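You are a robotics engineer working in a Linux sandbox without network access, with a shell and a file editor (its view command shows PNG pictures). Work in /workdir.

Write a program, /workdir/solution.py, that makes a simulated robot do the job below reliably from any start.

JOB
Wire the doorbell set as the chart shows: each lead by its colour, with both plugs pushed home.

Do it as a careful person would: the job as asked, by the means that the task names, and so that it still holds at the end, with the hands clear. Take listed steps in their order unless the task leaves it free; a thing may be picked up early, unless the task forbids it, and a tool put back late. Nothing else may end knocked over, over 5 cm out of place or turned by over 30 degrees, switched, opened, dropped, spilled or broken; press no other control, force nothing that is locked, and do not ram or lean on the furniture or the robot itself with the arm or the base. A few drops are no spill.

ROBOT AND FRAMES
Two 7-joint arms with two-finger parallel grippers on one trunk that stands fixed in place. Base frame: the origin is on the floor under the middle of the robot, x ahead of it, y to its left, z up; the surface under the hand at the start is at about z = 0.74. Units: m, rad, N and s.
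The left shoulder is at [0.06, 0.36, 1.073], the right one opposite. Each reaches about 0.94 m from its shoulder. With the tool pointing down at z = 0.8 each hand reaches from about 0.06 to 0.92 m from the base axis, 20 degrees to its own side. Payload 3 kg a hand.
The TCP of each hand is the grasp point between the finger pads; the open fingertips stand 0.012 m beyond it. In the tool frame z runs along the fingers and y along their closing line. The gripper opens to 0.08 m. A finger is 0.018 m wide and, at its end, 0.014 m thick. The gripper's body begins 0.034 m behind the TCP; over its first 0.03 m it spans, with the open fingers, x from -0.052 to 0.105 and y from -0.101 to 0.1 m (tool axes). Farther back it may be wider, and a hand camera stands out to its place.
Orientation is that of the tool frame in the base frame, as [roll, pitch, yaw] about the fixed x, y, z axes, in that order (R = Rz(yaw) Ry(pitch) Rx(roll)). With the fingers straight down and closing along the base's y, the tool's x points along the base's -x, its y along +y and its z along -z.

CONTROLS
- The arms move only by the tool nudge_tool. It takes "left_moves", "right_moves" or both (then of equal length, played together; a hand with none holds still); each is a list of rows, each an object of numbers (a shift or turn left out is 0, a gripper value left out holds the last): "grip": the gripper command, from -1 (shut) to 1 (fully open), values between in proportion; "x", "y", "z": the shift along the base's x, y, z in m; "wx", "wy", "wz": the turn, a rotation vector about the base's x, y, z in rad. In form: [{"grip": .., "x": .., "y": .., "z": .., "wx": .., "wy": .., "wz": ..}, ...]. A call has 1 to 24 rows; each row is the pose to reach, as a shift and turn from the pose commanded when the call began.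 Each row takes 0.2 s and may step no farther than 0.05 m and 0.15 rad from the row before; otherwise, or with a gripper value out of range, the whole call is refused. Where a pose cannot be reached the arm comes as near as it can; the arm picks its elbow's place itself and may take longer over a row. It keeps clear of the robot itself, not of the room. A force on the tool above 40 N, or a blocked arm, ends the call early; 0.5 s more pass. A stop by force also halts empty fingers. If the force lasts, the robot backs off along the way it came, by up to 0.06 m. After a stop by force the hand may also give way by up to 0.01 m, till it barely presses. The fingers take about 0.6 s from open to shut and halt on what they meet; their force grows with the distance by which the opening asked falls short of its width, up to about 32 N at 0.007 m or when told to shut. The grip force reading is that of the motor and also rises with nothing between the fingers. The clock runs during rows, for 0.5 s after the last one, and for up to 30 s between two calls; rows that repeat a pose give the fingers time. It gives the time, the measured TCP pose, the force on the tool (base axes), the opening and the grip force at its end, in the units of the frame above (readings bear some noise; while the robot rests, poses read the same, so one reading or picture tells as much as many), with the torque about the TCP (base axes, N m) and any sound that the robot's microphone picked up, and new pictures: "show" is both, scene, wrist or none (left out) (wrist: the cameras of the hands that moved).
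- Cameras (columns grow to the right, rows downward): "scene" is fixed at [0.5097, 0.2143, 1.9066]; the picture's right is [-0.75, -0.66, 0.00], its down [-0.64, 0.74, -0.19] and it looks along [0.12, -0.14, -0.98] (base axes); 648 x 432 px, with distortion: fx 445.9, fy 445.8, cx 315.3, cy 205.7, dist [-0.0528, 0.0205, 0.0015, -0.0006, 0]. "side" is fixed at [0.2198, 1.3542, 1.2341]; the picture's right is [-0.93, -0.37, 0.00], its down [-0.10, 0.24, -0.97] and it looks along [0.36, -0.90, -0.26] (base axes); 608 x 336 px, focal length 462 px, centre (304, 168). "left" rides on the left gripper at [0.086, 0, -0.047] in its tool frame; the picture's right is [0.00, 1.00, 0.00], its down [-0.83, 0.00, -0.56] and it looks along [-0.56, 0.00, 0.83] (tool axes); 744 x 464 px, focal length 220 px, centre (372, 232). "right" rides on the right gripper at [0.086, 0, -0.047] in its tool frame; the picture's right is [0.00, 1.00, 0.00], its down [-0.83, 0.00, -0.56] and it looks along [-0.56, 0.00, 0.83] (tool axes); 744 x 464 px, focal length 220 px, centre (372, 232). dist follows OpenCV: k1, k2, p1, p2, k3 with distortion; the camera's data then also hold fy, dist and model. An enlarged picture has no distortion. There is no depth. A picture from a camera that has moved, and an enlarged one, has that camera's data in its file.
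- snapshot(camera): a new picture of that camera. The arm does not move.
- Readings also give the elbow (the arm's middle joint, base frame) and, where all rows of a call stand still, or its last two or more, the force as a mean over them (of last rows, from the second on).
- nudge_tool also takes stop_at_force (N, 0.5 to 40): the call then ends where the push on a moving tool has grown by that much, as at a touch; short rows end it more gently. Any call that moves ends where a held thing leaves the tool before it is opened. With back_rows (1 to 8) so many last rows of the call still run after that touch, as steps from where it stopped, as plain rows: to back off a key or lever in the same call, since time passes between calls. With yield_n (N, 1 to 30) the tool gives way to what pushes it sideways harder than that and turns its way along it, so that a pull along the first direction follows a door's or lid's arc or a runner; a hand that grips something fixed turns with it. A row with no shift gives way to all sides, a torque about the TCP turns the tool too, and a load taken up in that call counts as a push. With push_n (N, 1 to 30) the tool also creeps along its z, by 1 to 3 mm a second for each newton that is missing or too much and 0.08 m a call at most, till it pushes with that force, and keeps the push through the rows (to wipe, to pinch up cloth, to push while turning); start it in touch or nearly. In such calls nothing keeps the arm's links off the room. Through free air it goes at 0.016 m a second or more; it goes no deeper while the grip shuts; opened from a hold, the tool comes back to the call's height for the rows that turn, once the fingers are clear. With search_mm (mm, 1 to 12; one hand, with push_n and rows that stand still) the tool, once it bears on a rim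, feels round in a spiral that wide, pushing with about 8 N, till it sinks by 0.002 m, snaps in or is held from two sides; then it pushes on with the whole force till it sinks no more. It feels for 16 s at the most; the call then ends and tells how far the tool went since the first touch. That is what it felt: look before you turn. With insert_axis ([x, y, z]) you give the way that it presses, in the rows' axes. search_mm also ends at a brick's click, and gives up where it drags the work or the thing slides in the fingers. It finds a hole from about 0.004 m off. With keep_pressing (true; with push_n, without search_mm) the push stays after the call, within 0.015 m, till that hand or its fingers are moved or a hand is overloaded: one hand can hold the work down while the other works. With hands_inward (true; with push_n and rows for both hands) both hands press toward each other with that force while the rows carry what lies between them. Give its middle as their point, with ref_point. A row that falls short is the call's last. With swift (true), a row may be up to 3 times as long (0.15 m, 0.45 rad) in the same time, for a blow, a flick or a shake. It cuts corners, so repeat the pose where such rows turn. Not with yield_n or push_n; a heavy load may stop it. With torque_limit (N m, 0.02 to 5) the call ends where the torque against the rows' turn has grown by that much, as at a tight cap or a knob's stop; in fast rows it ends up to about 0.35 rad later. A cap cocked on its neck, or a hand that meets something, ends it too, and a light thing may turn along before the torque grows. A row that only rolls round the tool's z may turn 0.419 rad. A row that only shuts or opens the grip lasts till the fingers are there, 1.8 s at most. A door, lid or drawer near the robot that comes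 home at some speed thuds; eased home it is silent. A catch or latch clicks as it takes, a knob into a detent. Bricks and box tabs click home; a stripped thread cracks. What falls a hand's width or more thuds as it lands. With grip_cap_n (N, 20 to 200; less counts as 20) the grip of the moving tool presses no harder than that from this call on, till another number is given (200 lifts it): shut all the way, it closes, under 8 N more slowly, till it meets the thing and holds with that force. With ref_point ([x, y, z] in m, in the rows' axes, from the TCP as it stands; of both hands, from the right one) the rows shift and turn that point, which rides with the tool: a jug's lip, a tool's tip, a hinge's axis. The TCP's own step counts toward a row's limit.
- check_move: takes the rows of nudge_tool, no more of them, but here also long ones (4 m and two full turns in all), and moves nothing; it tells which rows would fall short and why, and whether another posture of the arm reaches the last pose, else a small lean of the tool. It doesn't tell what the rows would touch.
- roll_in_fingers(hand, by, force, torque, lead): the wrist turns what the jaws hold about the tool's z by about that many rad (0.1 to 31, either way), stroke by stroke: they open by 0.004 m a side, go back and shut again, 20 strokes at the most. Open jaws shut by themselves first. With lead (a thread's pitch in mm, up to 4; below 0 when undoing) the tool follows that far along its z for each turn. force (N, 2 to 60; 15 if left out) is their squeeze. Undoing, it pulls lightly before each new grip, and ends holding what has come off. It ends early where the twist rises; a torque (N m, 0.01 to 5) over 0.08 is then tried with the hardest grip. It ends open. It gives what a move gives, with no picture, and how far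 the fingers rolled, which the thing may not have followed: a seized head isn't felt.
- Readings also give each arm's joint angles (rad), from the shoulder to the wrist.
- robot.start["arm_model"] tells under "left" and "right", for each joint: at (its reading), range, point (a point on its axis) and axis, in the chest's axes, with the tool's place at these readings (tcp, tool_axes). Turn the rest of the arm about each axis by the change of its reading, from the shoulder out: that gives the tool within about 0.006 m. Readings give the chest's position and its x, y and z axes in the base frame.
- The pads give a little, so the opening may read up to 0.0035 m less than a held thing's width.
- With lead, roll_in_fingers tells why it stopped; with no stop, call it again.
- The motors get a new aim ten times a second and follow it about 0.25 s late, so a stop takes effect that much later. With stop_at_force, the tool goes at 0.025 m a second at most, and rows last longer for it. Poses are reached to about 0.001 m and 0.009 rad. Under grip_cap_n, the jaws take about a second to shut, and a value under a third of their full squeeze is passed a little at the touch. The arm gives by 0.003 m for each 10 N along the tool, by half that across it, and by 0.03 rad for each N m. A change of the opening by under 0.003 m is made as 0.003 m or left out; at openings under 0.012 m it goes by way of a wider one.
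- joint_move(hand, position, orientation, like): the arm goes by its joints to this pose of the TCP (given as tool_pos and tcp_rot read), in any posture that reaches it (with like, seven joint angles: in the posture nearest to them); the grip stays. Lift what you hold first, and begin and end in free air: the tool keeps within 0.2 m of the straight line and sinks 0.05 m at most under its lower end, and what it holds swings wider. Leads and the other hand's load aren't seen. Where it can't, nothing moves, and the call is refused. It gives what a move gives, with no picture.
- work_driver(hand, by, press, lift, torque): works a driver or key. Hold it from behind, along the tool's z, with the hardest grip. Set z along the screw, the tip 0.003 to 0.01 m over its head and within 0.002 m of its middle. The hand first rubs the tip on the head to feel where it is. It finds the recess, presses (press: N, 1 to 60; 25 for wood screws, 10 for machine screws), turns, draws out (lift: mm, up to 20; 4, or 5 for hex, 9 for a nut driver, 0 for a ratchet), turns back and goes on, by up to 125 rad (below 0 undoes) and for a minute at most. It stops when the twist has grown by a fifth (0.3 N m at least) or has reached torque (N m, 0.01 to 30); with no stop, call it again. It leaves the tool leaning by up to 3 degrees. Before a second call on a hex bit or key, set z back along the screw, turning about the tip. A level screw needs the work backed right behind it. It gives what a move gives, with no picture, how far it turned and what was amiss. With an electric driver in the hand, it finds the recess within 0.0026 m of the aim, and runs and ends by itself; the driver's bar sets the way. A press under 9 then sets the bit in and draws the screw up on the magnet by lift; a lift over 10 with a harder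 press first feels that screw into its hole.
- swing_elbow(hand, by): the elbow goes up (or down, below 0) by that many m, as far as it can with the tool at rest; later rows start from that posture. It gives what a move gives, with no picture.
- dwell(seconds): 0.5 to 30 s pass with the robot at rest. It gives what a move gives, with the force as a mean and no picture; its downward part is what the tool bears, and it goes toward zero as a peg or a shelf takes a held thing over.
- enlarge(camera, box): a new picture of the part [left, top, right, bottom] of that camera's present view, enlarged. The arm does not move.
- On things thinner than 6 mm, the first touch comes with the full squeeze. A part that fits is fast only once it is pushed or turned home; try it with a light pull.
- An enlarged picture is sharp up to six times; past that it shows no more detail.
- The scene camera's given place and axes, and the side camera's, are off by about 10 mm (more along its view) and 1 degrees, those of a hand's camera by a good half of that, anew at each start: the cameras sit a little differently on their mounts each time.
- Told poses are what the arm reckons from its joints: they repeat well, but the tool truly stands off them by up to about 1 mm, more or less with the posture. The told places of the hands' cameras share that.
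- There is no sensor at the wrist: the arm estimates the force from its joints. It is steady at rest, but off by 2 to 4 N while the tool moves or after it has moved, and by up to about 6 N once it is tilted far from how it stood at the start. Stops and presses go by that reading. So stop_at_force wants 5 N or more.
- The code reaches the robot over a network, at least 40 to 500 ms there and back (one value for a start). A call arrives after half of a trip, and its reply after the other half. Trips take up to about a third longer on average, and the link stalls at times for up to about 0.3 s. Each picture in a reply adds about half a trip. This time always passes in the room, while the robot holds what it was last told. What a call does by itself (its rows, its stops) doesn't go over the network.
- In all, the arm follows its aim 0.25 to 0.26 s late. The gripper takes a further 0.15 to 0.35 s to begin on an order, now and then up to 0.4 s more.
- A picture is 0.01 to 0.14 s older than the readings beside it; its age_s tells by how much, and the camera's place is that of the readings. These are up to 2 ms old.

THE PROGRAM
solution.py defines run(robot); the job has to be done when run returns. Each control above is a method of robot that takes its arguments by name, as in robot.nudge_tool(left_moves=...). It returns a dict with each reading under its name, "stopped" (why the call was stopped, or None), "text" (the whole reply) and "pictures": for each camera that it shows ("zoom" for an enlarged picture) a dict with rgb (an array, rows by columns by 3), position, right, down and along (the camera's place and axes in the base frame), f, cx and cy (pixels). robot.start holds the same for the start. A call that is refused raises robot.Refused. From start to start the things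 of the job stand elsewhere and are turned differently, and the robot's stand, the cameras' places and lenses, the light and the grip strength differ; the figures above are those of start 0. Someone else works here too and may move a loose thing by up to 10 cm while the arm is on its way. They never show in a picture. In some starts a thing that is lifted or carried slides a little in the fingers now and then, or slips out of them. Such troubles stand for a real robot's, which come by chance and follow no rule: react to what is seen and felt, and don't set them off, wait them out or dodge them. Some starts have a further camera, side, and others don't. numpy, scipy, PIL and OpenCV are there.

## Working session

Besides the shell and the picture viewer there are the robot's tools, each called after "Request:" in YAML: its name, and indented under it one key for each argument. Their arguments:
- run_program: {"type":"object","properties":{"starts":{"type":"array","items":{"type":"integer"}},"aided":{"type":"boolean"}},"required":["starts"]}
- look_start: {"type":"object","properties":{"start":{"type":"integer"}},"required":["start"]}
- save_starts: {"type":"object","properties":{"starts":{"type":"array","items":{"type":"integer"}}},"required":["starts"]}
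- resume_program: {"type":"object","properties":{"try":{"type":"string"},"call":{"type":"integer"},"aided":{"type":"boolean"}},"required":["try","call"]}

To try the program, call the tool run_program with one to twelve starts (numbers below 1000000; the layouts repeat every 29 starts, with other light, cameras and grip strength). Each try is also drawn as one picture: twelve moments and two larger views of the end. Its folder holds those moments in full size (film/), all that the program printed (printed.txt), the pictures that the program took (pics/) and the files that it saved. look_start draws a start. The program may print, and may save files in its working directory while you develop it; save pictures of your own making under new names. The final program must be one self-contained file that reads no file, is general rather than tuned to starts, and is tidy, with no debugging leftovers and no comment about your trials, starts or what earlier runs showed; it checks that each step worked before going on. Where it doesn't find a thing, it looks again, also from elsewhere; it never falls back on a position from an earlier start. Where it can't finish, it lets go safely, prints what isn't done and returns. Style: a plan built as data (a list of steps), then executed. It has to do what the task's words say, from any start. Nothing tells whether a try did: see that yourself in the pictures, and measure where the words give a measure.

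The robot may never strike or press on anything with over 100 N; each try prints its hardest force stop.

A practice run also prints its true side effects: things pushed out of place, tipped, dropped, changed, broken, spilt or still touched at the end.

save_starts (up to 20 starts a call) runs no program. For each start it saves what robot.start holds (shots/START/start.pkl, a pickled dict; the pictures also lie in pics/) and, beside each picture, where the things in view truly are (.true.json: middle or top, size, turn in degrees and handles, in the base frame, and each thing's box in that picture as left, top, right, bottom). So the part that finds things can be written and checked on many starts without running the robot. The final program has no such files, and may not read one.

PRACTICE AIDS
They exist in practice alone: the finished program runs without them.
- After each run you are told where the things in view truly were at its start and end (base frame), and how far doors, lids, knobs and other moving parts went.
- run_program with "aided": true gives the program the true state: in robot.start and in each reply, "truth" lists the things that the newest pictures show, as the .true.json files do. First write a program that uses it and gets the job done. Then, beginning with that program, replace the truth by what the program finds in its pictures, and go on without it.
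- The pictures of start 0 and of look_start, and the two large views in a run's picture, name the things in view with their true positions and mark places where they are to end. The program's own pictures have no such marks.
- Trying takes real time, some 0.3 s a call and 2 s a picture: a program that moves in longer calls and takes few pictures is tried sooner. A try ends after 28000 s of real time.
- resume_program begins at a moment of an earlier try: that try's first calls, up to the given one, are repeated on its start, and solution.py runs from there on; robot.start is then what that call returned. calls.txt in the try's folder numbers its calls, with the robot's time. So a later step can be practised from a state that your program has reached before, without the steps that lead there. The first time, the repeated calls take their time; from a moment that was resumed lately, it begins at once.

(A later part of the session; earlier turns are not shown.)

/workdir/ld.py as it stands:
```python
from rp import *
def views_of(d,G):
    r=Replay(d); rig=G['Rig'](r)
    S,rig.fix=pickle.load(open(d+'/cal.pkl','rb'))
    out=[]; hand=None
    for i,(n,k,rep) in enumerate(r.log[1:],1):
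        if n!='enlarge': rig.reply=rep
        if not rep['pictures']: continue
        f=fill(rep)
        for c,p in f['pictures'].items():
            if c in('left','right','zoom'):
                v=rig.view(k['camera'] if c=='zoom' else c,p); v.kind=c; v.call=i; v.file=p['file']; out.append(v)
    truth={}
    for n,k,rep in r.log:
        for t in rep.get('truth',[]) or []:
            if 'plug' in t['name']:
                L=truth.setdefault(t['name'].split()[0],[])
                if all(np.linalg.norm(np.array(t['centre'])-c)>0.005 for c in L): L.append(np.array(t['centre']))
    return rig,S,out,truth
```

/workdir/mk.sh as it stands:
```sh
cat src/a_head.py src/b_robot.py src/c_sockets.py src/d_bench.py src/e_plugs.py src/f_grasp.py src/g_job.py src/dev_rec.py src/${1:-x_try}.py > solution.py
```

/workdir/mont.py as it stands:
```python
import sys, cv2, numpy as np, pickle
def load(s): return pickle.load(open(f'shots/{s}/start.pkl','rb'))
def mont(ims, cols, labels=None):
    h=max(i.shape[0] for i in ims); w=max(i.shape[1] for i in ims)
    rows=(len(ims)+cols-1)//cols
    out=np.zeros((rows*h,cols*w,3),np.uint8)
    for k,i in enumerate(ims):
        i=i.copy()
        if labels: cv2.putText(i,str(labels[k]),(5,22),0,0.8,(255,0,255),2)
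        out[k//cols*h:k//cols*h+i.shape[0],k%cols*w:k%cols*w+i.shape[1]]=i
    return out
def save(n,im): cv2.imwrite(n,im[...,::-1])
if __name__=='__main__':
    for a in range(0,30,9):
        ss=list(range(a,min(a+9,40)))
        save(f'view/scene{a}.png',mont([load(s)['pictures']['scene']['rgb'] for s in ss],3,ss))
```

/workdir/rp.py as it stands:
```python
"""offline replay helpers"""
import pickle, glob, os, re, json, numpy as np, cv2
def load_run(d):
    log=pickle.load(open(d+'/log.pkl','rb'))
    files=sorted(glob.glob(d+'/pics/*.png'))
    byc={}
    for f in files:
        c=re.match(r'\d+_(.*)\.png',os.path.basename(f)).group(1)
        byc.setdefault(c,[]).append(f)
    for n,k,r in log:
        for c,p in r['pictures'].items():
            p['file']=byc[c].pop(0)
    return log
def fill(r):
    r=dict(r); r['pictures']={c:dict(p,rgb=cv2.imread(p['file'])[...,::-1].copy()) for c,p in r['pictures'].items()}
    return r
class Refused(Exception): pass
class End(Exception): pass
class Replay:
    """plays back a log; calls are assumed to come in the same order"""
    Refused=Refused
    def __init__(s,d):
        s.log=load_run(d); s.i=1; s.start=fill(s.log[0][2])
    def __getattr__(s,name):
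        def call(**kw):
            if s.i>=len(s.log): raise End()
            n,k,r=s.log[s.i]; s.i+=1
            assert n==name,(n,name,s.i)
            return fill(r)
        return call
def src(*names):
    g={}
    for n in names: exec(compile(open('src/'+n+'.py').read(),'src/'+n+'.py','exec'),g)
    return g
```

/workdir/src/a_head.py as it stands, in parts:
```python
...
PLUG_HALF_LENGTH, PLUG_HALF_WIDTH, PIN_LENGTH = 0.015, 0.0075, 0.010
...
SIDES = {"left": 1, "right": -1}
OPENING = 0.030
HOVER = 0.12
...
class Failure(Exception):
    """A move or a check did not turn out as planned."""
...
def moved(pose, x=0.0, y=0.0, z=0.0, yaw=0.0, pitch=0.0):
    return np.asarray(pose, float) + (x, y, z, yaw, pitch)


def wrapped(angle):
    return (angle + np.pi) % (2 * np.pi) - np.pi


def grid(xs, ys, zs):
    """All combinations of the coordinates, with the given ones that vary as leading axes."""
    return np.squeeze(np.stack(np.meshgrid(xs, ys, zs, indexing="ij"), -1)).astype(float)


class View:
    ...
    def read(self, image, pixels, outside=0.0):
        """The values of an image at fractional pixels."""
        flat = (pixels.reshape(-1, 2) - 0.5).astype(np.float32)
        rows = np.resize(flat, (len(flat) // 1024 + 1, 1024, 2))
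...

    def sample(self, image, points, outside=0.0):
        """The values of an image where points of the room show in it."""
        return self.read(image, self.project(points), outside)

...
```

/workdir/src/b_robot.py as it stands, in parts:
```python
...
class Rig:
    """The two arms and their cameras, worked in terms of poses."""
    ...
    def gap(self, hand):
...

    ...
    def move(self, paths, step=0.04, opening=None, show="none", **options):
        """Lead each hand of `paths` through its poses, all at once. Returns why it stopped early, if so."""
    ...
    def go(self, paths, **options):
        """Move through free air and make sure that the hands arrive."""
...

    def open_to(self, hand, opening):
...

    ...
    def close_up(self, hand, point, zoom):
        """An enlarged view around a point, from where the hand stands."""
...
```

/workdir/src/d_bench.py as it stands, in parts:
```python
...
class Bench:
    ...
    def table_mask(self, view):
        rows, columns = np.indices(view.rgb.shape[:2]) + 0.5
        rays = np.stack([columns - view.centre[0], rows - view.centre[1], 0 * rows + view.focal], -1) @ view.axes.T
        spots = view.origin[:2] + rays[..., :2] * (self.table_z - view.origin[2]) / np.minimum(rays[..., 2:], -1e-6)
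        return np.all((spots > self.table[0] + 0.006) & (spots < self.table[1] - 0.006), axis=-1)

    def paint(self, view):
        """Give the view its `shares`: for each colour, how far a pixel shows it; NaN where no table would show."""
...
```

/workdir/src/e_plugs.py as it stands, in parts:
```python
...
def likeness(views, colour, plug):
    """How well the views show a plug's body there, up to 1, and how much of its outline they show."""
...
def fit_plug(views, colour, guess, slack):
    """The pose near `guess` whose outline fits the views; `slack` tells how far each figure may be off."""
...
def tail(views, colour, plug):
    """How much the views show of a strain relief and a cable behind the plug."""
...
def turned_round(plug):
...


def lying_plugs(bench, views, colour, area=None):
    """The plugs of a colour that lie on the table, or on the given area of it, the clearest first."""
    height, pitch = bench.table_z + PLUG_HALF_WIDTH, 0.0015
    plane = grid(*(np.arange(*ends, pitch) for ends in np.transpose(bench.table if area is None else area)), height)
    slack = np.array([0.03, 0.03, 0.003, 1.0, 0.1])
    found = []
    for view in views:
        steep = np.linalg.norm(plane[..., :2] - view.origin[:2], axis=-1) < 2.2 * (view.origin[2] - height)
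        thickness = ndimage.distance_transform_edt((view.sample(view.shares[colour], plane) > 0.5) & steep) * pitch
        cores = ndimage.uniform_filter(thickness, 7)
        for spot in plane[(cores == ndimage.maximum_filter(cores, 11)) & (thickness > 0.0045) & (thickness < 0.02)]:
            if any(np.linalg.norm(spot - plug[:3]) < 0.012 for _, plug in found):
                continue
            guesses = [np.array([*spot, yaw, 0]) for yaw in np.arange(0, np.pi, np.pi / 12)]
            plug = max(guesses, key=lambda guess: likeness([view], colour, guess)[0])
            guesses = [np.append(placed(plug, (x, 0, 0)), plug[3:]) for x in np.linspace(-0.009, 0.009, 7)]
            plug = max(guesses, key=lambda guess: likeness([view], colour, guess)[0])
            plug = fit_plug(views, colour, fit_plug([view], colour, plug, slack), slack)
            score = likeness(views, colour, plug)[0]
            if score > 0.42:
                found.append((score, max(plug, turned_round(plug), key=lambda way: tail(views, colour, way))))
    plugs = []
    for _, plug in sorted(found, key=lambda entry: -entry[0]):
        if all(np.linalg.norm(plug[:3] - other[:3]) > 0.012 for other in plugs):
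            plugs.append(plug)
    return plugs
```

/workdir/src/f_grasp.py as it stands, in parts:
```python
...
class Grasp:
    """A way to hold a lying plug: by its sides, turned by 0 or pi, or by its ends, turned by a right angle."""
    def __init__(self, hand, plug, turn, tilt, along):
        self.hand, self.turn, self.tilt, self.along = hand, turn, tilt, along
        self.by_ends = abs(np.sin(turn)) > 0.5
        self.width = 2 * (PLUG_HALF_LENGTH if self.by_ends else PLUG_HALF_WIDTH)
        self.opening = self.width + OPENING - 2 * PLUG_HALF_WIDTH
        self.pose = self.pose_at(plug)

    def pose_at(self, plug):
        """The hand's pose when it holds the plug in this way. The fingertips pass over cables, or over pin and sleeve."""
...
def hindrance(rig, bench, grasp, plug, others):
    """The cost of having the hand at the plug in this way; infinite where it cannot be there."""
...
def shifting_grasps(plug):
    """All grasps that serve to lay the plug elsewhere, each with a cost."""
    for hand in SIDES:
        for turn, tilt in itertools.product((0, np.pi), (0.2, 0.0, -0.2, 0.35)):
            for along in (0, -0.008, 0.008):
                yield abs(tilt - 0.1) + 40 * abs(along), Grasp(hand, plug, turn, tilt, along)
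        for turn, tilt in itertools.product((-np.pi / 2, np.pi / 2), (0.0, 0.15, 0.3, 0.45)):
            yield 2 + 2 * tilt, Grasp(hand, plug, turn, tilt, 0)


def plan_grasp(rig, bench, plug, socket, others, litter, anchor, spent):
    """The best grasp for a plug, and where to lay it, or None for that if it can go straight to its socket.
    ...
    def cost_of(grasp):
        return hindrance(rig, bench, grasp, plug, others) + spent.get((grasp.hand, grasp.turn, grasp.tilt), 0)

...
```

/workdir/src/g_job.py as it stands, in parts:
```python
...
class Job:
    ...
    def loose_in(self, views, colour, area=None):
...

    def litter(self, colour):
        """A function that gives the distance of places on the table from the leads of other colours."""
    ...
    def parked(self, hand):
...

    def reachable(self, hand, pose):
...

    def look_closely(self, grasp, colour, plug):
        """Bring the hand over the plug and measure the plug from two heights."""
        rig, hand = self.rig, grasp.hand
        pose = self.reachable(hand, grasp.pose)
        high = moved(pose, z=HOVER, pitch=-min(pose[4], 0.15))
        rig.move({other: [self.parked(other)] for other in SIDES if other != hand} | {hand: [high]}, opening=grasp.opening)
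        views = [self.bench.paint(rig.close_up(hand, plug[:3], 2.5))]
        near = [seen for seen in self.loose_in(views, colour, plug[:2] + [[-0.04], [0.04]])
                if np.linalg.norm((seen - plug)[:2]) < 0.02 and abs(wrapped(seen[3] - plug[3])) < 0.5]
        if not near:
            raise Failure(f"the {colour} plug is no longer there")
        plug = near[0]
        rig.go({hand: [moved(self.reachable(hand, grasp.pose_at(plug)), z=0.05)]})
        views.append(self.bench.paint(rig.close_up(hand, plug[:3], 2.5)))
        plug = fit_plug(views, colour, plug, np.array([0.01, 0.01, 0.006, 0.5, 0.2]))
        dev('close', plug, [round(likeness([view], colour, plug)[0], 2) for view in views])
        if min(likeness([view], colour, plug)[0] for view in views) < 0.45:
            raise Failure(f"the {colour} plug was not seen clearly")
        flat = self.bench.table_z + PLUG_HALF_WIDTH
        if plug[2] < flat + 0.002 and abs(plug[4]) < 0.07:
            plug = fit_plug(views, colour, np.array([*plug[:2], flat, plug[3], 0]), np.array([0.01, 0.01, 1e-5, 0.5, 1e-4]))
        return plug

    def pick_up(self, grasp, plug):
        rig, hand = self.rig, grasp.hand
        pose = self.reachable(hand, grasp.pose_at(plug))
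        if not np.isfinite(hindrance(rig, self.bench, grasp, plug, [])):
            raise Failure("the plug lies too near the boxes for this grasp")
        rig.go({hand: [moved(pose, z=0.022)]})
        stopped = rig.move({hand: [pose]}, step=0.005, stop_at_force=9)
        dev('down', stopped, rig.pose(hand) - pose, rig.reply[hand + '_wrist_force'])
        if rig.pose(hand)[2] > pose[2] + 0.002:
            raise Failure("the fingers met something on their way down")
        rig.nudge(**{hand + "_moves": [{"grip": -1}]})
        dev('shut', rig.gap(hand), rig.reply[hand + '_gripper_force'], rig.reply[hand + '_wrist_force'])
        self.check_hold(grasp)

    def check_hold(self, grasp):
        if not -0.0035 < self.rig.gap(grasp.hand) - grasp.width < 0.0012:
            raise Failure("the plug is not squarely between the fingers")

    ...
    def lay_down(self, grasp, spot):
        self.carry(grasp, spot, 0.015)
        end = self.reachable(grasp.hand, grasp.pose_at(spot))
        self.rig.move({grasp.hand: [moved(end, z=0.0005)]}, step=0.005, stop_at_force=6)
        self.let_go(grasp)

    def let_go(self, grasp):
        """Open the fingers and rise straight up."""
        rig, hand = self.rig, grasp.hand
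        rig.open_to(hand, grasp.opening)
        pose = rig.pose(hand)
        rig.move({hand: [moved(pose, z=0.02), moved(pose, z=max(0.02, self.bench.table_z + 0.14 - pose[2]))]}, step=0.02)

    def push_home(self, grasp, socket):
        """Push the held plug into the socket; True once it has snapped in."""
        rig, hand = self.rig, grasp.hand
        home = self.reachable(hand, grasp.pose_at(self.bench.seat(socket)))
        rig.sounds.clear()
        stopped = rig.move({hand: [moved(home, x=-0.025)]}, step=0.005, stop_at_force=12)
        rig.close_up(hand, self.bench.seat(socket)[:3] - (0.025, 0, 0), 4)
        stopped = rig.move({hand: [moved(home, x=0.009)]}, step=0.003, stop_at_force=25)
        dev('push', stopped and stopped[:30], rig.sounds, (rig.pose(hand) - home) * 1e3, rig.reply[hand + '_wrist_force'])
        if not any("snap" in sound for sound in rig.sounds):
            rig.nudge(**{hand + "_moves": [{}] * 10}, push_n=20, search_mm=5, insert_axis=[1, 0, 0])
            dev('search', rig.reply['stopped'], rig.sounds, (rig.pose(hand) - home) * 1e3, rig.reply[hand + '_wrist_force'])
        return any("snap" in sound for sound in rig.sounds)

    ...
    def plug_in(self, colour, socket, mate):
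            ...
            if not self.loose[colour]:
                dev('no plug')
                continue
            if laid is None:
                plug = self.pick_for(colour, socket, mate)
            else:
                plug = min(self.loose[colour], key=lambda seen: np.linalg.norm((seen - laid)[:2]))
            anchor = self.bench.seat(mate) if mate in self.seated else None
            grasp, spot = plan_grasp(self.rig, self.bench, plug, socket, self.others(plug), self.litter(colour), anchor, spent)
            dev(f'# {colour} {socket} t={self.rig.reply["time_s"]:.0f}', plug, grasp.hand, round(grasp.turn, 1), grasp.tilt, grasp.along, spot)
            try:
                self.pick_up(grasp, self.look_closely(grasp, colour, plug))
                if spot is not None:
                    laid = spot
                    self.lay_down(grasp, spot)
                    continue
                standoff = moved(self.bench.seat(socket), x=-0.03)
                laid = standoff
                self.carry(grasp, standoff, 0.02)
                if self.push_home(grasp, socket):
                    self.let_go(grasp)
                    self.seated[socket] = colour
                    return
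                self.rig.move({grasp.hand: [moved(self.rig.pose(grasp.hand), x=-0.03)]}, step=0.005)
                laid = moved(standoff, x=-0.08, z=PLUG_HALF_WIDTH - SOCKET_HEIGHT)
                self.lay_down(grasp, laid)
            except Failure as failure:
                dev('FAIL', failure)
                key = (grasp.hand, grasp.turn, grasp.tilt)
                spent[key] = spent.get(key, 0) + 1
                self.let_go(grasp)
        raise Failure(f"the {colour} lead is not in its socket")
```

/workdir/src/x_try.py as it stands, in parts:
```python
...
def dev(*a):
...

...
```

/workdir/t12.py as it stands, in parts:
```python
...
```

View /workdir/view/a.png

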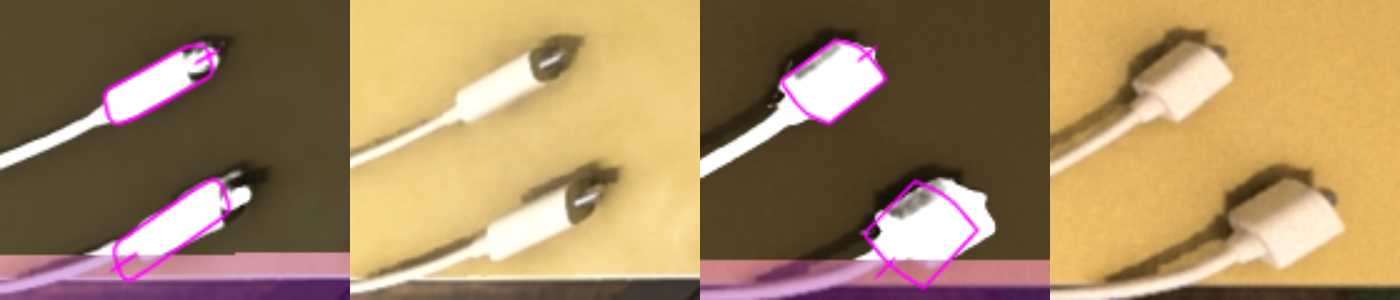

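```bash
cd /workdir && python3 - <<'EOF'
s=open('src/d_bench.py').read()
s=s.replace("(spots > self.table[0] + 0.006) & (spots < self.table[1] - 0.006)","(spots > self.table[0] + 0.002) & (spots < self.table[1] - 0.002)")
open('src/d_bench.py','w').write(s)
s=open('src/e_plugs.py').read()
s=s.replace("if any(np.linalg.norm(spot - plug[:3]) < 0.012 for _, plug in found):","if any(np.linalg.norm(spot - plug[:3]) < 0.012 and score > 0.78 for score, plug in found):")
s=s.replace("""            if score > 0.42:
                found.append((score, max(plug, turned_round(plug), key=lambda way: tail(views, colour, way))))
""","""            lead = (tail(views, colour, plug) - tail(views, colour, turned_round(plug))) / len(views)
            if score + min(abs(lead), 0.3) > 0.7:
                found.append((score, plug if lead > 0 else turned_round(plug)))
""")
open('src/e_plugs.py','w').write(s)
s=open('src/f_grasp.py').read()
s=s.replace("""        for turn, tilt in itertools.product((-np.pi / 2, np.pi / 2), (0.0, 0.15, 0.3, 0.45)):
            yield 2 + 2 * tilt, Grasp(hand, plug, turn, tilt, 0)
""","""        for side, skew, tilt in itertools.product((-1, 1), (0, -0.2, 0.2, -0.4, 0.4), (0.0, 0.15, 0.3, 0.45)):
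            yield 2 + 2 * tilt + 4 * abs(skew), Grasp(hand, plug, side * np.pi / 2 + skew, tilt, 0)
""")
open('src/f_grasp.py','w').write(s)
s=open('src/g_job.py').read()
a=s.index('    def look_closely'); b=s.index('    def pick_up')
s=s[:a]+'''    def glance(self, grasp, colour, plug):
        """Bring the hand high over the plug; returns the view from there and the plug as it shows it."""
        hand, pose = grasp.hand, self.reachable(grasp.hand, grasp.pose)
        paths = {other: [self.parked(other)] for other in SIDES} | {hand: [moved(pose, z=HOVER, pitch=-pose[4] / 2)]}
        self.rig.move(paths, opening=grasp.opening)
        view = self.bench.paint(self.rig.close_up(hand, plug[:3], 2.5))
        near = self.loose_in([view], colour, plug[:2] + [[-0.045], [0.045]])
        if not near:
            raise Failure(f"the {colour} plug is no longer there")
        return view, min(near, key=lambda seen: np.linalg.norm((seen - plug)[:2]))

    def measure(self, grasp, colour, plug, view):
        """Come down over the plug and measure it from there and from the first view."""
        self.rig.go({grasp.hand: [moved(self.reachable(grasp.hand, grasp.pose_at(plug)), z=0.05)]})
        views = [view, self.bench.paint(self.rig.close_up(grasp.hand, plug[:3], 2.5))]
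        plug = fit_plug(views, colour, plug, np.array([0.01, 0.01, 0.006, 0.5, 0.2]))
        dev('close', plug, [round(float(likeness([view], colour, plug)[0]), 2) for view in views])
        if min(likeness([view], colour, plug)[0] for view in views) < 0.4:
            raise Failure(f"the {colour} plug was not seen clearly")
        flat = self.bench.table_z + PLUG_HALF_WIDTH
        if plug[2] < flat + 0.002 and abs(plug[4]) < 0.07:
            plug = fit_plug(views, colour, np.array([*plug[:2], flat, plug[3], 0]), np.array([0.01, 0.01, 1e-5, 0.5, 1e-4]))
        return plug

    def approach(self, colour, plug, socket, anchor, spent):
        """Plan a grasp and bring the hand over the plug, planning anew where a closer look shows it otherwise."""
        others = self.others(plug)
        for _ in range(3):
            grasp, spot = plan_grasp(self.rig, self.bench, plug, socket, others, self.litter(colour), anchor, spent)
            dev(f'# {colour} {socket} t={self.rig.reply["time_s"]:.0f}', plug[[0,1,3]], grasp.hand, round(grasp.turn, 1), grasp.tilt, grasp.along, None if spot is None else spot[[0,1,3]])
            spent[grasp.kind] = spent.get(grasp.kind, 0) + 0.5
            view, seen = self.glance(grasp, colour, plug)
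            alike = np.linalg.norm((seen - plug)[:2]) < 0.01 and abs(wrapped(seen[3] - plug[3])) < 0.3
            plug = seen
            if alike and np.isfinite(hindrance(self.rig, self.bench, grasp, plug, [])):
                return grasp, spot, self.measure(grasp, colour, plug, view)
        raise Failure(f"the {colour} plug could not be made out")

'''+s[b:]
s=s.replace("""        if not np.isfinite(hindrance(rig, self.bench, grasp, plug, [])):
            raise Failure("the plug lies too near the boxes for this grasp")
""","")
s=s.replace("""        if not -0.0035 < self.rig.gap(grasp.hand) - grasp.width < 0.0012:
""","""        least, most = (0.01, 0.04) if grasp.by_ends else (grasp.width - 0.0035, grasp.width + 0.0012)
        if not least < self.rig.gap(grasp.hand) < most:
""")
a=s.index('            grasp, spot = plan_grasp(self.rig, self.bench, plug, socket, self.others(plug)'); b=s.index("                if spot is not None:")
s=s[:a]+'''            try:
                grasp, spot, plug = self.approach(colour, plug, socket, anchor, spent)
                self.pick_up(grasp, plug)
'''+s[b:]
s=s.replace("""                key = (grasp.hand, grasp.turn, grasp.tilt)
                spent[key] = spent.get(key, 0) + 1
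                self.let_go(grasp)
""","""                for hand in SIDES:
                    self.let_go(hand)
""")
a=s.index('    def let_go'); b=s.index('    def push_home')
s=s[:a]+'''    def let_go(self, hand):
        """Open the fingers and rise straight up."""
        rig = self.rig
        if rig.reply[hand + "_gripper_force"] > 5 or rig.gap(hand) < OPENING - 0.005:
            rig.open_to(hand, max(OPENING, rig.gap(hand) + 0.014))
        pose, level = rig.pose(hand), self.bench.table_z + 0.135
        if pose[2] < level - 0.01:
            rig.move({hand: [moved(pose, z=level - pose[2])]}, step=0.02)

'''+s[b:]
s=s.replace("self.let_go(grasp)","self.let_go(grasp.hand)")
open('src/g_job.py','w').write(s)
s=open('src/f_grasp.py').read()
s=s.replace("spent.get((grasp.hand, grasp.turn, grasp.tilt), 0)","spent.get(grasp.kind, 0)")
s=s.replace("        self.by_ends = abs","        self.kind = (hand, turn, tilt, along)\n        self.by_ends = abs")
open('src/f_grasp.py','w').write(s)
EOF
python3 t12.py | grep -A8 start23; sh mk.sh
```

```text
runs/008_start23 0.7273152474939089 -0.13064003753774753
   blue 5 [ 0.704  0.016 -1.982] left 2.0 0.3 0 [ 0.592 -0.041 -1.2  ] 0.4
   blue 1 [ 0.659  0.038 -1.955] left 1.6 0.15 0 [ 0.617 -0.011 -0.9  ] 0.4
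   green 4 [ 0.647 -0.106  2.033] left -1.6 0.0 0 [ 0.567 -0.071  1.2  ] 0.4
   green 7 [ 0.604 -0.131  2.015] left 3.1 0.2 0 [ 0.592 -0.161  0.6  ] 0.4
   red 3 [ 0.655 -0.262  1.654] right -1.6 0.0 0 [ 0.567 -0.221  1.2  ] 0.4
   red 0 [ 0.705 -0.258  1.639] right -1.6 0.3 0 [ 0.592 -0.401  1.2  ] 0.4
   white 2 [ 0.461 -0.161 -1.16 ] right 0 0.25 -0.005 None 0.1
   white 6 [ 0.509 -0.134 -1.055] right 0 0.33 -0.005 None 0.1
```

Request:
run_program:
  starts: [16,4]
  aided: true

```text
start 16: the program ran to its end; ended at 592 s after 213 calls; force stops 0; side effects: none; picture: runs/009_start16/film.png
truly, at the start (base frame, m): green lead middle [0.591, -0.057, 0.744]; green plug middle [0.604, 0.068, 0.747], turned -171.0 degrees; green plug middle [0.652, 0.081, 0.747], turned 22.0 degrees; white lead middle [0.581, 0.312, 0.743]; white plug middle [0.521, 0.171, 0.747], turned 159.0 degrees; white plug middle [0.57, 0.159, 0.747], turned 6.0 degrees; blue lead middle [0.68, 0.359, 0.743]; blue plug middle [0.659, 0.206, 0.747], turned 172.0 degrees; blue plug middle [0.709, 0.208, 0.747], turned 18.0 degrees; red lead middle [0.609, -0.187, 0.743]; red plug middle [0.628, -0.035, 0.747], turned 157.0 degrees; red plug middle [0.676, -0.049, 0.747], turned 150.0 degrees
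truly, at the end (base frame, m): green lead middle [0.601, 0.319, 0.749]; green plug middle [0.628, 0.127, 0.747], turned -139.0 degrees; green plug middle [0.763, 0.43, 0.77], turned 86.0 degrees; white lead middle [0.632, 0.146, 0.751]; white plug middle [0.763, -0.014, 0.77], turned 129.0 degrees; white plug middle [0.763, 0.29, 0.769], turned 168.0 degrees; blue lead middle [0.65, -0.028, 0.753]; blue plug middle [0.763, -0.15, 0.77], turned 132.0 degrees; blue plug middle [0.762, 0.153, 0.77], turned -71.0 degrees; red lead middle [0.677, -0.102, 0.749]; red plug middle [0.765, 0.115, 0.747], turned -19.0 degrees; red plug middle [0.763, -0.29, 0.77], turned 89.0 degrees; wiring chart middle [1.039, 0.036, 0.873], turned -97.0 degrees
{5: 'blue', 1: 'blue', 0: 'red', 7: 'green', 6: 'white', 2: 'white'}

start 4: the program ran to its end; ended at 688 s after 258 calls; force stops 0; side effects: none; picture: runs/009_start4/film.png
truly, at the start (base frame, m): green lead middle [0.531, -0.464, 0.744]; green plug middle [0.507, -0.311, 0.747], turned 51.0 degrees; green plug middle [0.573, -0.315, 0.747], turned 8.0 degrees; white lead middle [0.475, 0.129, 0.743]; white plug middle [0.441, -0.021, 0.747], turned 170.0 degrees; white plug middle [0.491, -0.024, 0.747], turned 16.0 degrees; blue lead middle [0.634, 0.033, 0.743]; blue plug middle [0.584, -0.105, 0.747], turned 152.0 degrees; blue plug middle [0.63, -0.124, 0.747], turned -14.0 degrees; red lead middle [0.569, -0.349, 0.743]; red plug middle [0.505, -0.215, 0.747], turned 16.0 degrees; red plug middle [0.552, -0.193, 0.747], turned -171.0 degrees; wiring chart middle [0.914, -0.009, 0.873], turned -90.0 degrees
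truly, at the end (base frame, m): green lead middle [0.518, 0.041, 0.749]; green plug middle [0.663, 0.23, 0.77], turned 100.0 degrees; green plug middle [0.593, -0.133, 0.748], turned 103.0 degrees; white lead middle [0.465, 0.065, 0.743]; white plug middle [0.488, -0.084, 0.747], turned -173.0 degrees; white plug middle [0.504, -0.083, 0.747], turned 16.0 degrees; blue lead middle [0.54, -0.213, 0.751]; blue plug middle [0.664, -0.077, 0.747], turned 137.0 degrees; blue plug middle [0.662, -0.351, 0.77], turned -83.0 degrees; red lead middle [0.606, -0.332, 0.765]; red plug middle [0.663, -0.158, 0.77], turned 89.0 degrees; red plug middle [0.663, -0.49, 0.77], turned 91.0 degrees; wiring chart middle [0.914, -0.009, 0.873], turned -90.0 degrees
{1: 'blue', 7: 'green', 0: 'red', 3: 'red'}
```

```bash
cd /workdir; cat runs/009_start16/dev.txt | cut -c1-200
```

```text
[8] # blue 5 t=27 [ 0.71   0.208 -1.523] left 0 0.0 -0.008 [ 0.618  0.161 -1.2  ]
[12] close [ 0.71   0.207  0.747 -1.545 -0.051] [0.92, 0.92]
[14] down None [ 0.     0.     0.     0.005 -0.002] [0.7, 0.1, -0.4]
[15] shut 0.014 29.8 [0.8, 0.1, -0.5]
[16] carried None 0.0138 [0.6, 0.6, -1.1] 0.834
[20] # blue 5 t=62 [ 0.62   0.161 -1.533] left 0 0.25 -0.005 None
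[24] close [ 0.62   0.161  0.747 -1.547 -0.046] [0.93, 0.92]
[26] down None [-0.    -0.     0.001  0.004  0.002] [0.4, 0.3, -0.5]
[27] shut 0.014 30.4 [0.4, 0.3, -0.5]
[28] carried None 0.014 [0.6, 0.9, -0.6] 0.834
[31] push stopped in row 13 (left hand): ['heard: snap'] [-0.027 -1.033  0.319 -1.209 -7.   ] [0.8, -0.5, -1.0]
[34] # blue 1 t=98 [ 0.652  0.143 -1.06 ] left 0 0.2 0 [0.618 0.161 0.   ]
[38] close [ 0.653  0.142  0.747 -1.057 -0.038] [0.92, 0.92]
[40] down None [ 0.001 -0.     0.     0.001  0.001] [0.4, 1.0, -1.6]
[41] shut 0.014 29.9 [0.5, 0.6, -1.5]
[42] carried None 0.014 [0.8, -0.1, -1.6] 0.834
[46] # blue 1 t=129 [ 0.61   0.113 -0.85 ] right 0 0.33 -0.005 None
[50] close [ 0.61   0.114  0.747 -0.842 -0.113] [0.92, 0.93]
[52] down None [-0.    -0.001 -0.     0.002  0.001] [-1.0, -1.5, 0.3]
[53] shut 0.014 30.1 [-0.8, -1.4, 0.5]
[54] carried None 0.014 [-0.5, 0.5, 0.3] 0.834
[57] push None ['heard: snap'] [ 2.386  0.279 -1.097 -2.726 -8.998] [-22.1, -3.2, 2.7]
[60] # red 0 t=172 [ 0.676 -0.047  1.307] right 0 0.33 -0.005 None
[64] close [ 0.675 -0.047  0.746  1.285 -0.031] [0.92, 0.92]
[66] down None [-0.     0.001  0.001  0.007  0.003] [-0.8, 0.9, -0.2]
[67] shut 0.0142 29.5 [-0.5, 0.9, 0.5]
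[68] carried None 0.014 [0.4, 1.8, -0.3] 0.834
[71] push stopped in row 13 (right hand) ['heard: snap'] [ -0.014   0.384  -1.297  -1.095 -12.   ] [-1.7, 1.3, -1.1]
[74] # red 3 t=213 [ 0.66  -0.038  0.962] right 0 0.25 -0.005 None
[78] close [ 0.661 -0.038  0.746  0.962 -0.023] [0.92, 0.92]
[80] down None [-0.001 -0.    -0.     0.006 -0.001] [-1.5, 0.6, -1.0]
[81] shut 0.014 30.2 [-1.4, 1.2, -0.7]
[82] carried None 0.0028 [-0.6, -0.1, 1.1] 0.834
[82] FAIL the plug is not squarely between the fingers
[85] FAIL no hand can get at the plug
[86] FAIL no hand can get at the plug
[87] FAIL no hand can get at the plug
[88] FAIL no hand can get at the plug
[89] FAIL no hand can get at the plug
[89] GAVE UP the red lead is not in its socket
[90] # green 4 t=262 [0.655 0.076 1.416] right 0 0.2 0 [0.593 0.101 0.9  ]
[92] # green 4 t=269 [0.643 0.056 1.417] left 3.1 0.2 0 [0.593 0.071 0.9  ]
[96] close [0.644 0.054 0.745 1.417 0.041] [0.72, 0.71]
[98] down stopped in row 5 (left hand): the force on the tool changed by as much as was asked; the commanded pose now lies on the row's line, as far along as the tool got [ 0.001 -0.001  0.012 -0.002 
[98] FAIL the fingers met something on their way down
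[100] # green 4 t=288 [ 0.654  0.083 -1.539] left 0 0.25 -0.005 None
[102] # green 4 t=294 [0.655 0.082 1.673] left 3.1 0.0 0 [0.593 0.101 0.9  ]
[106] close [0.655 0.082 0.746 1.69  0.041] [0.72, 0.79]
[108] down stopped in row 4 (left hand): the force on the tool changed by as much as was asked; the commanded pose now lies on the row's line, as far along as the tool got [ 0.    -0.     0.011 -0.002
[108] FAIL the fingers met something on their way down
[110] # green 4 t=310 [ 0.654  0.083 -1.57 ] left 0 0.25 -0.005 None
[112] # green 4 t=316 [0.655 0.083 1.624] right 0 0.0 0 [0.593 0.101 0.9  ]
[116] close [ 0.655  0.083  0.745  1.797 -0.025] [0.51, 0.48]
[118] down stopped in row 5 (right hand): the force on the tool changed by as much as was asked; the commanded pose now lies on the row's line, as far along as the tool got [ 0.    -0.     0.012  0.00
[118] FAIL the fingers met something on their way down
[120] # green 4 t=335 [0.642 0.06  1.41 ] left 3.1 0.35 -0.008 [0.593 0.071 0.9  ]
[124] close [0.642 0.058 0.745 1.443 0.04 ] [0.72, 0.7]
[126] down None [ 0.001 -0.001  0.003 -0.     0.001] [0.4, 0.5, 4.5]
[126] FAIL the fingers met something on their way down
[128] # green 4 t=355 [0.653 0.085 1.73 ] left -1.4 0.0 0 [0.593 0.101 0.9  ]
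[132] close [ 0.656  0.085  0.746  1.798 -0.035] [0.79, 0.77]
[134] down None [ 0.    -0.001  0.002  0.002  0.002] [0.3, -1.9, 1.9]
[135] shut 0.029 29.7 [1.3, 0.6, 2.4]
[136] carried None 0.0288 [0.5, 1.2, -1.2] 0.834
[140] # green 4 t=386 [0.586 0.114 1.953] left 3.1 0.35 0 [0.643 0.131 0.9  ]
[144] close [0.587 0.113 0.746 1.997 0.056] [0.87, 0.88]
[146] down None [ 0.001 -0.    -0.     0.005  0.003] [0.9, 0.5, -0.1]
[147] shut 0.014 29.6 [0.9, 0.5, -0.2]
[148] carried None 0.014 [0.6, 0.0, -1.8] 0.834
[151] GAVE UP the green lead is not in its socket
[153] # green 7 t=421 [0.641 0.133 1.36 ] left 0 0.33 -0.005 None
[155] # green 7 t=427 [0.642 0.137 1.343] left 0 0.2 -0.008 [0.668 0.251 0.9  ]
[157] # green 7 t=430 [0.642 0.136 1.335] left -2.0 0.0 0 [0.668 0.251 0.9  ]
[161] close [ 0.643  0.133  0.744  1.309 -0.031] [0.92, 0.93]
[163] down None [ 0.    -0.     0.    -0.002 -0.   ] [0.3, 0.7, -0.5]
[164] shut 0.0316 30.4 [0.2, 0.5, 1.9]
[165] carried None 0.0316 [-0.2, 0.7, -1.1] 0.834
[169] # green 7 t=464 [0.659 0.255 1.414] left 0 0.33 -0.005 None
[173] close [ 0.659  0.257  0.746  1.412 -0.063] [0.92, 0.91]
[175] down None [-0.     0.     0.     0.    -0.004] [0.3, -0.5, -1.9]
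[176] shut 0.0144 30.2 [0.0, -0.5, -1.9]
[177] carried None 0.014 [0.4, -0.3, -0.8] 0.834
[180] push None ['heard: snap'] [  1.686  -0.503  -0.697   0.466 -14.   ] [-21.2, -1.0, 2.8]
[183] # white 6 t=506 [ 0.594  0.183 -2.229] left 0 0.33 -0.005 None
[187] close [ 0.594  0.184  0.748 -2.229 -0.042] [0.91, 0.92]
[189] down None [-0.    -0.001 -0.     0.003  0.002] [1.6, -0.6, -1.4]
[190] shut 0.014 30.5 [1.7, -0.2, -1.3]
[192] carried None 0.014 [-0.5, -0.5, -0.2] 0.834
[195] push stopped in row 13 (left hand): ['heard: snap'] [  1.086  -0.297  -0.397  -1.02  -20.989] [-2.1, 0.8, 0.2]
[198] # white 2 t=547 [ 0.534  0.152 -1.796] left 0 0.25 -0.005 None
[202] close [ 0.534  0.153  0.748 -1.77  -0.039] [0.88, 0.92]
[204] down None [ 0.    -0.    -0.001 -0.     0.003] [0.8, 0.5, 0.5]
[205] shut 0.014 29.7 [0.9, 0.6, 0.5]
[207] carried None 0.014 [-0.1, 0.0, -0.6] 0.834
[210] push stopped in row 13 (left hand): ['heard: snap'] [  0.473  -1.02   -0.781   2.889 -15.996] [-2.3, 1.5, -0.6]
```

```bash
cd /workdir && ls -l --time-style=full-iso runs/009_*/dev.txt runs/009_*/pics/000_left.png | cut -c30-; grep -v -e close -e 'down None' -e shut runs/009_start4/dev.txt | cut -c1-130; cat > sv.py <<'EOF'
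"""sv.py run call... : show the pictures of given calls (surveys as top-down composite)"""
from ld import *
from mont import *
import sys
G=src('a_head','b_robot','c_sockets','d_bench','e_plugs'); globals().update(G)
def views_at(d,calls):
    log=load_run(d); r=Replay(d); rig=Rig(r); S,rig.fix=pickle.load(open(d+'/cal.pkl','rb')); out={}
    for i,(n,k,rep) in enumerate(log):
        if n not in('enlarge','snapshot','check_move'): rig.reply=rep
        if i in calls and rep['pictures']:
            out[i]=[rig.view(k['camera'] if c=='zoom' else c,p) for c,p in fill(rep)['pictures'].items() if c in('left','right','zoom')]
    return rig,S,out
def top(vs,S,res=0.0013):
    X=S[:,0].mean();Y=S[:,1].mean()
    P=grid(np.arange(X+0.1,X-0.33,-res),np.arange(Y+0.48,Y-0.48,-res),0.747)
    a={v.hand:v.sample(v.rgb,P) for v in vs}
    return np.where((P[...,1:2]>Y),a['left'],a['right']).astype('u1')
if __name__=='__main__':
    d=sys.argv[1]; 
    if sys.argv[2]=='all':
        log=load_run(d); calls=[i for i,(n,k,r) in enumerate(log) if i>6 and len(r['pictures'])==2]
    else: calls=[int(a) for a in sys.argv[2:]]
    rig,S,out=views_at(d,calls); ims=[];labs=[]
    for i,vs in out.items():
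        im=top(vs,S) if len(vs)==2 else vs[0].rgb.astype('u1')[::-1,::-1]
        if len(calls)>8: im=cv2.resize(im,None,fx=0.67,fy=0.67,interpolation=cv2.INTER_AREA)
        ims.append(im); labs.append(i)
    save('view/a.png',mont(ims,3 if len(calls)>8 else 2,labs))
EOF
python3 sv.py runs/009_start16 8 20 34 46 60 74 85 90 140 153 183 213
```

```text
35 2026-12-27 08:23:17.405100161 +0000 runs/009_start16/dev.txt
80 1970-01-01 00:00:00.000000000 +0000 runs/009_start16/pics/000_left.png
23 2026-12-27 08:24:40.011798625 +0000 runs/009_start4/dev.txt
73 1970-01-01 00:00:00.000000000 +0000 runs/009_start4/pics/000_left.png
[8] # blue 5 t=25 [ 0.631 -0.124 -1.928] left 1.6 0.45 0 [ 0.543 -0.07  -1.2  ]
[16] carried None 0.0288 [-1.0, -0.3, 1.0] 0.835
[20] # blue 5 t=56 [ 0.529 -0.1   -2.27 ] left 0 0.25 -0.005 None
[25] FAIL the blue plug was not seen clearly
[28] # blue 5 t=74 [ 0.529 -0.1   -2.262] left 0 0.25 -0.005 None
[32] FAIL the blue plug was not seen clearly
[35] # blue 5 t=92 [ 0.529 -0.1   -2.274] left 0 0.25 -0.005 None
[39] FAIL the blue plug was not seen clearly
[42] # blue 5 t=109 [ 0.529 -0.1   -2.27 ] left 0 0.25 -0.005 None
[46] FAIL the blue plug was not seen clearly
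[49] # blue 5 t=127 [ 0.529 -0.1   -2.268] left 0 0.25 -0.005 None
[53] FAIL the blue plug was not seen clearly
[54] GAVE UP the blue lead is not in its socket
[56] # blue 1 t=144 [ 0.529 -0.1   -2.262] left 0 0.2 0 [ 0.518 -0.07  -0.6  ]
[60] FAIL the blue plug was not seen clearly
[63] # blue 1 t=162 [ 0.529 -0.1   -2.265] left 0 0.0 0 [ 0.518 -0.07  -0.6  ]
[67] FAIL the blue plug was not seen clearly
[70] # blue 1 t=180 [ 0.529 -0.1   -2.268] right 3.1 0.2 0 [ 0.518 -0.07  -0.6  ]
[79] carried None 0.0139 [-1.1, 0.0, 1.4] 0.835
[84] # blue 1 t=215 [ 0.483 -0.104 -1.549] right 3.1 0.0 0 [ 0.468 -0.16  -0.6  ]
[92] carried None 0.0139 [-0.1, 1.0, -0.2] 0.835
[97] # blue 1 t=248 [ 0.47  -0.168 -1.141] right 0 0.33 -0.005 None
[105] carried None 0.014 [-1.5, 0.4, -1.4] 0.835
[108] push stopped in row 13 (right hand) ['heard: snap'] [  0.084  -0.175  -1.271  -3.104 -18.   ] [-3.2, 1.8, 0.1]
[111] # green 4 t=288 [ 0.574 -0.315  1.569] right -1.6 0.0 0 [ 0.543 -0.13   1.2  ]
[119] carried None 0.0288 [0.0, -1.4, 0.3] 0.835
[123] # green 4 t=323 [ 0.609 -0.128  1.761] left -1.6 0.0 0 [ 0.543 -0.1    1.2  ]
[129] down stopped in row 6 (left hand): the force on the tool changed by as much as was asked; the commanded pose now lies on the
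[131] carried None 0.0288 [0.4, -0.7, 1.5] 0.835
[135] # green 4 t=353 [ 0.51  -0.101  1.752] right 0 0.25 -0.005 None
[141] down stopped in row 6 (right hand): the force on the tool changed by as much as was asked; the commanded pose now lies on th
[141] FAIL the fingers met something on their way down
[143] # green 4 t=372 [ 0.51  -0.101  1.749] right 1.6 0.0 0 [ 0.543 -0.07   0.6  ]
[150] down stopped in row 6 (right hand): the force on the tool changed by as much as was asked; the commanded pose now lies on th
[150] FAIL the fingers met something on their way down
[153] # green 4 t=398 [ 0.51  -0.1    1.748] left 1.6 0.0 0 [ 0.543 -0.1    1.2  ]
[160] down stopped in row 6 (left hand): the force on the tool changed by as much as was asked; the commanded pose now lies on the
[160] FAIL the fingers met something on their way down
[163] # green 4 t=424 [ 0.51  -0.1    1.747] right 0 0.25 -0.005 None
[169] down stopped in row 6 (right hand): the force on the tool changed by as much as was asked; the commanded pose now lies on th
[169] FAIL the fingers met something on their way down
[170] GAVE UP the green lead is not in its socket
[171] # green 7 t=443 [ 0.413 -0.271  2.57 ] left 3.1 0.2 0 [ 0.543 -0.04   0.6  ]
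[180] carried None 0.0141 [1.3, 0.2, 2.3] 0.835
[185] # green 7 t=485 [ 0.545 -0.041  0.749] left 0 0.33 -0.005 None
[193] carried None 0.014 [0.0, 0.0, 2.2] 0.835
[196] push None ['heard: snap'] [ 3.984  0.438 -1.671 -0.913 -7.   ] [-17.5, 2.9, 1.5]
[199] # red 0 t=527 [ 0.539 -0.168  1.864] right 0 0.33 -0.005 None
[208] carried None 0.0141 [-1.6, -0.6, -1.7] 0.835
[211] push None ['heard: snap'] [  1.784  -1.151  -0.971  -2.906 -11.989] [-20.4, 3.2, 2.8]
[214] # red 3 t=572 [ 0.497 -0.193  1.9  ] right 0 0.25 -0.005 None
[223] carried None 0.014 [-0.3, 2.4, -1.6] 0.835
[226] push stopped in row 13 (right hand) ['heard: snap'] [  1.671  -0.148  -0.356  -5.22  -14.   ] [-3.3, 1.0, 1.6]
[229] # white 2 t=609 [ 0.495 -0.077  0.909] right 0 0.25 -0.005 None
[231] # white 2 t=614 [ 0.495 -0.072 -3.098] right 0 0.25 -0.005 None
[233] # white 2 t=620 [ 0.491 -0.082  2.332] right 0 0.25 -0.005 None
[235] FAIL the white plug is no longer there
[237] no plug
[238] no plug
[239] no plug
[240] no plug
[241] no plug
[241] GAVE UP the white lead is not in its socket
[242] # white 6 t=644 [ 0.495 -0.078  0.895] right 0 0.33 -0.005 None
[244] # white 6 t=648 [ 0.495 -0.078 -2.635] left 0 0.33 -0.005 None
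[247] FAIL the white plug is no longer there
[249] no plug
[250] # white 6 t=666 [ 0.495 -0.078  0.893] right 0 0.33 -0.005 None
[252] FAIL the white plug is no longer there
[253] no plug
[254] no plug
[255] # white 6 t=680 [ 0.495 -0.079  0.911] left 0 0.33 -0.005 None
[257] FAIL the white plug is no longer there
[257] GAVE UP the white lead is not in its socket
```

View /workdir/view/a.png

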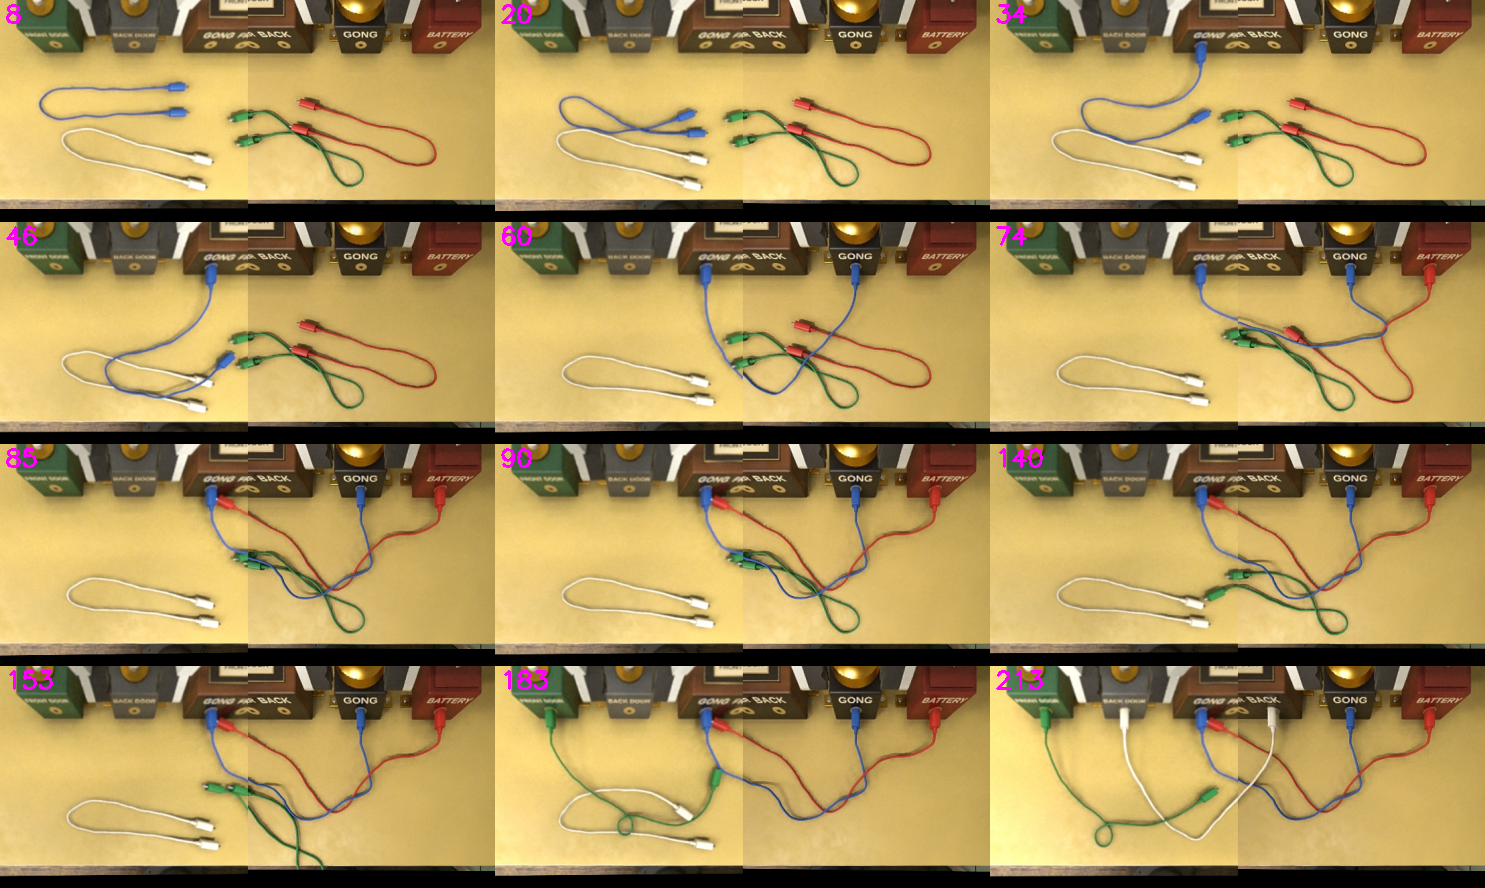

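```bash
cd /workdir && python3 sv.py runs/009_start4 8 20 84 97 111 123 135 171 185 199 214 229; cp view/a.png view/b.png; python3 sv.py runs/009_start4 23 25 138 140 ; grep -e close runs/009_start4/dev.txt | head -3; sed -n 82,83p runs/009_start16/calls.txt | cut -c1-300
```

```text
[12] close [ 0.631 -0.125  0.747 -1.944  0.001] [0.92, 0.86]
[25] close [ 0.528 -0.101  0.746 -2.298 -0.067] [0.92, 0.0]
[32] close [ 0.528 -0.101  0.745 -2.299 -0.069] [0.92, 0.0]
82 237.2 s nudge_tool
83 238.9 s nudge_tool
```

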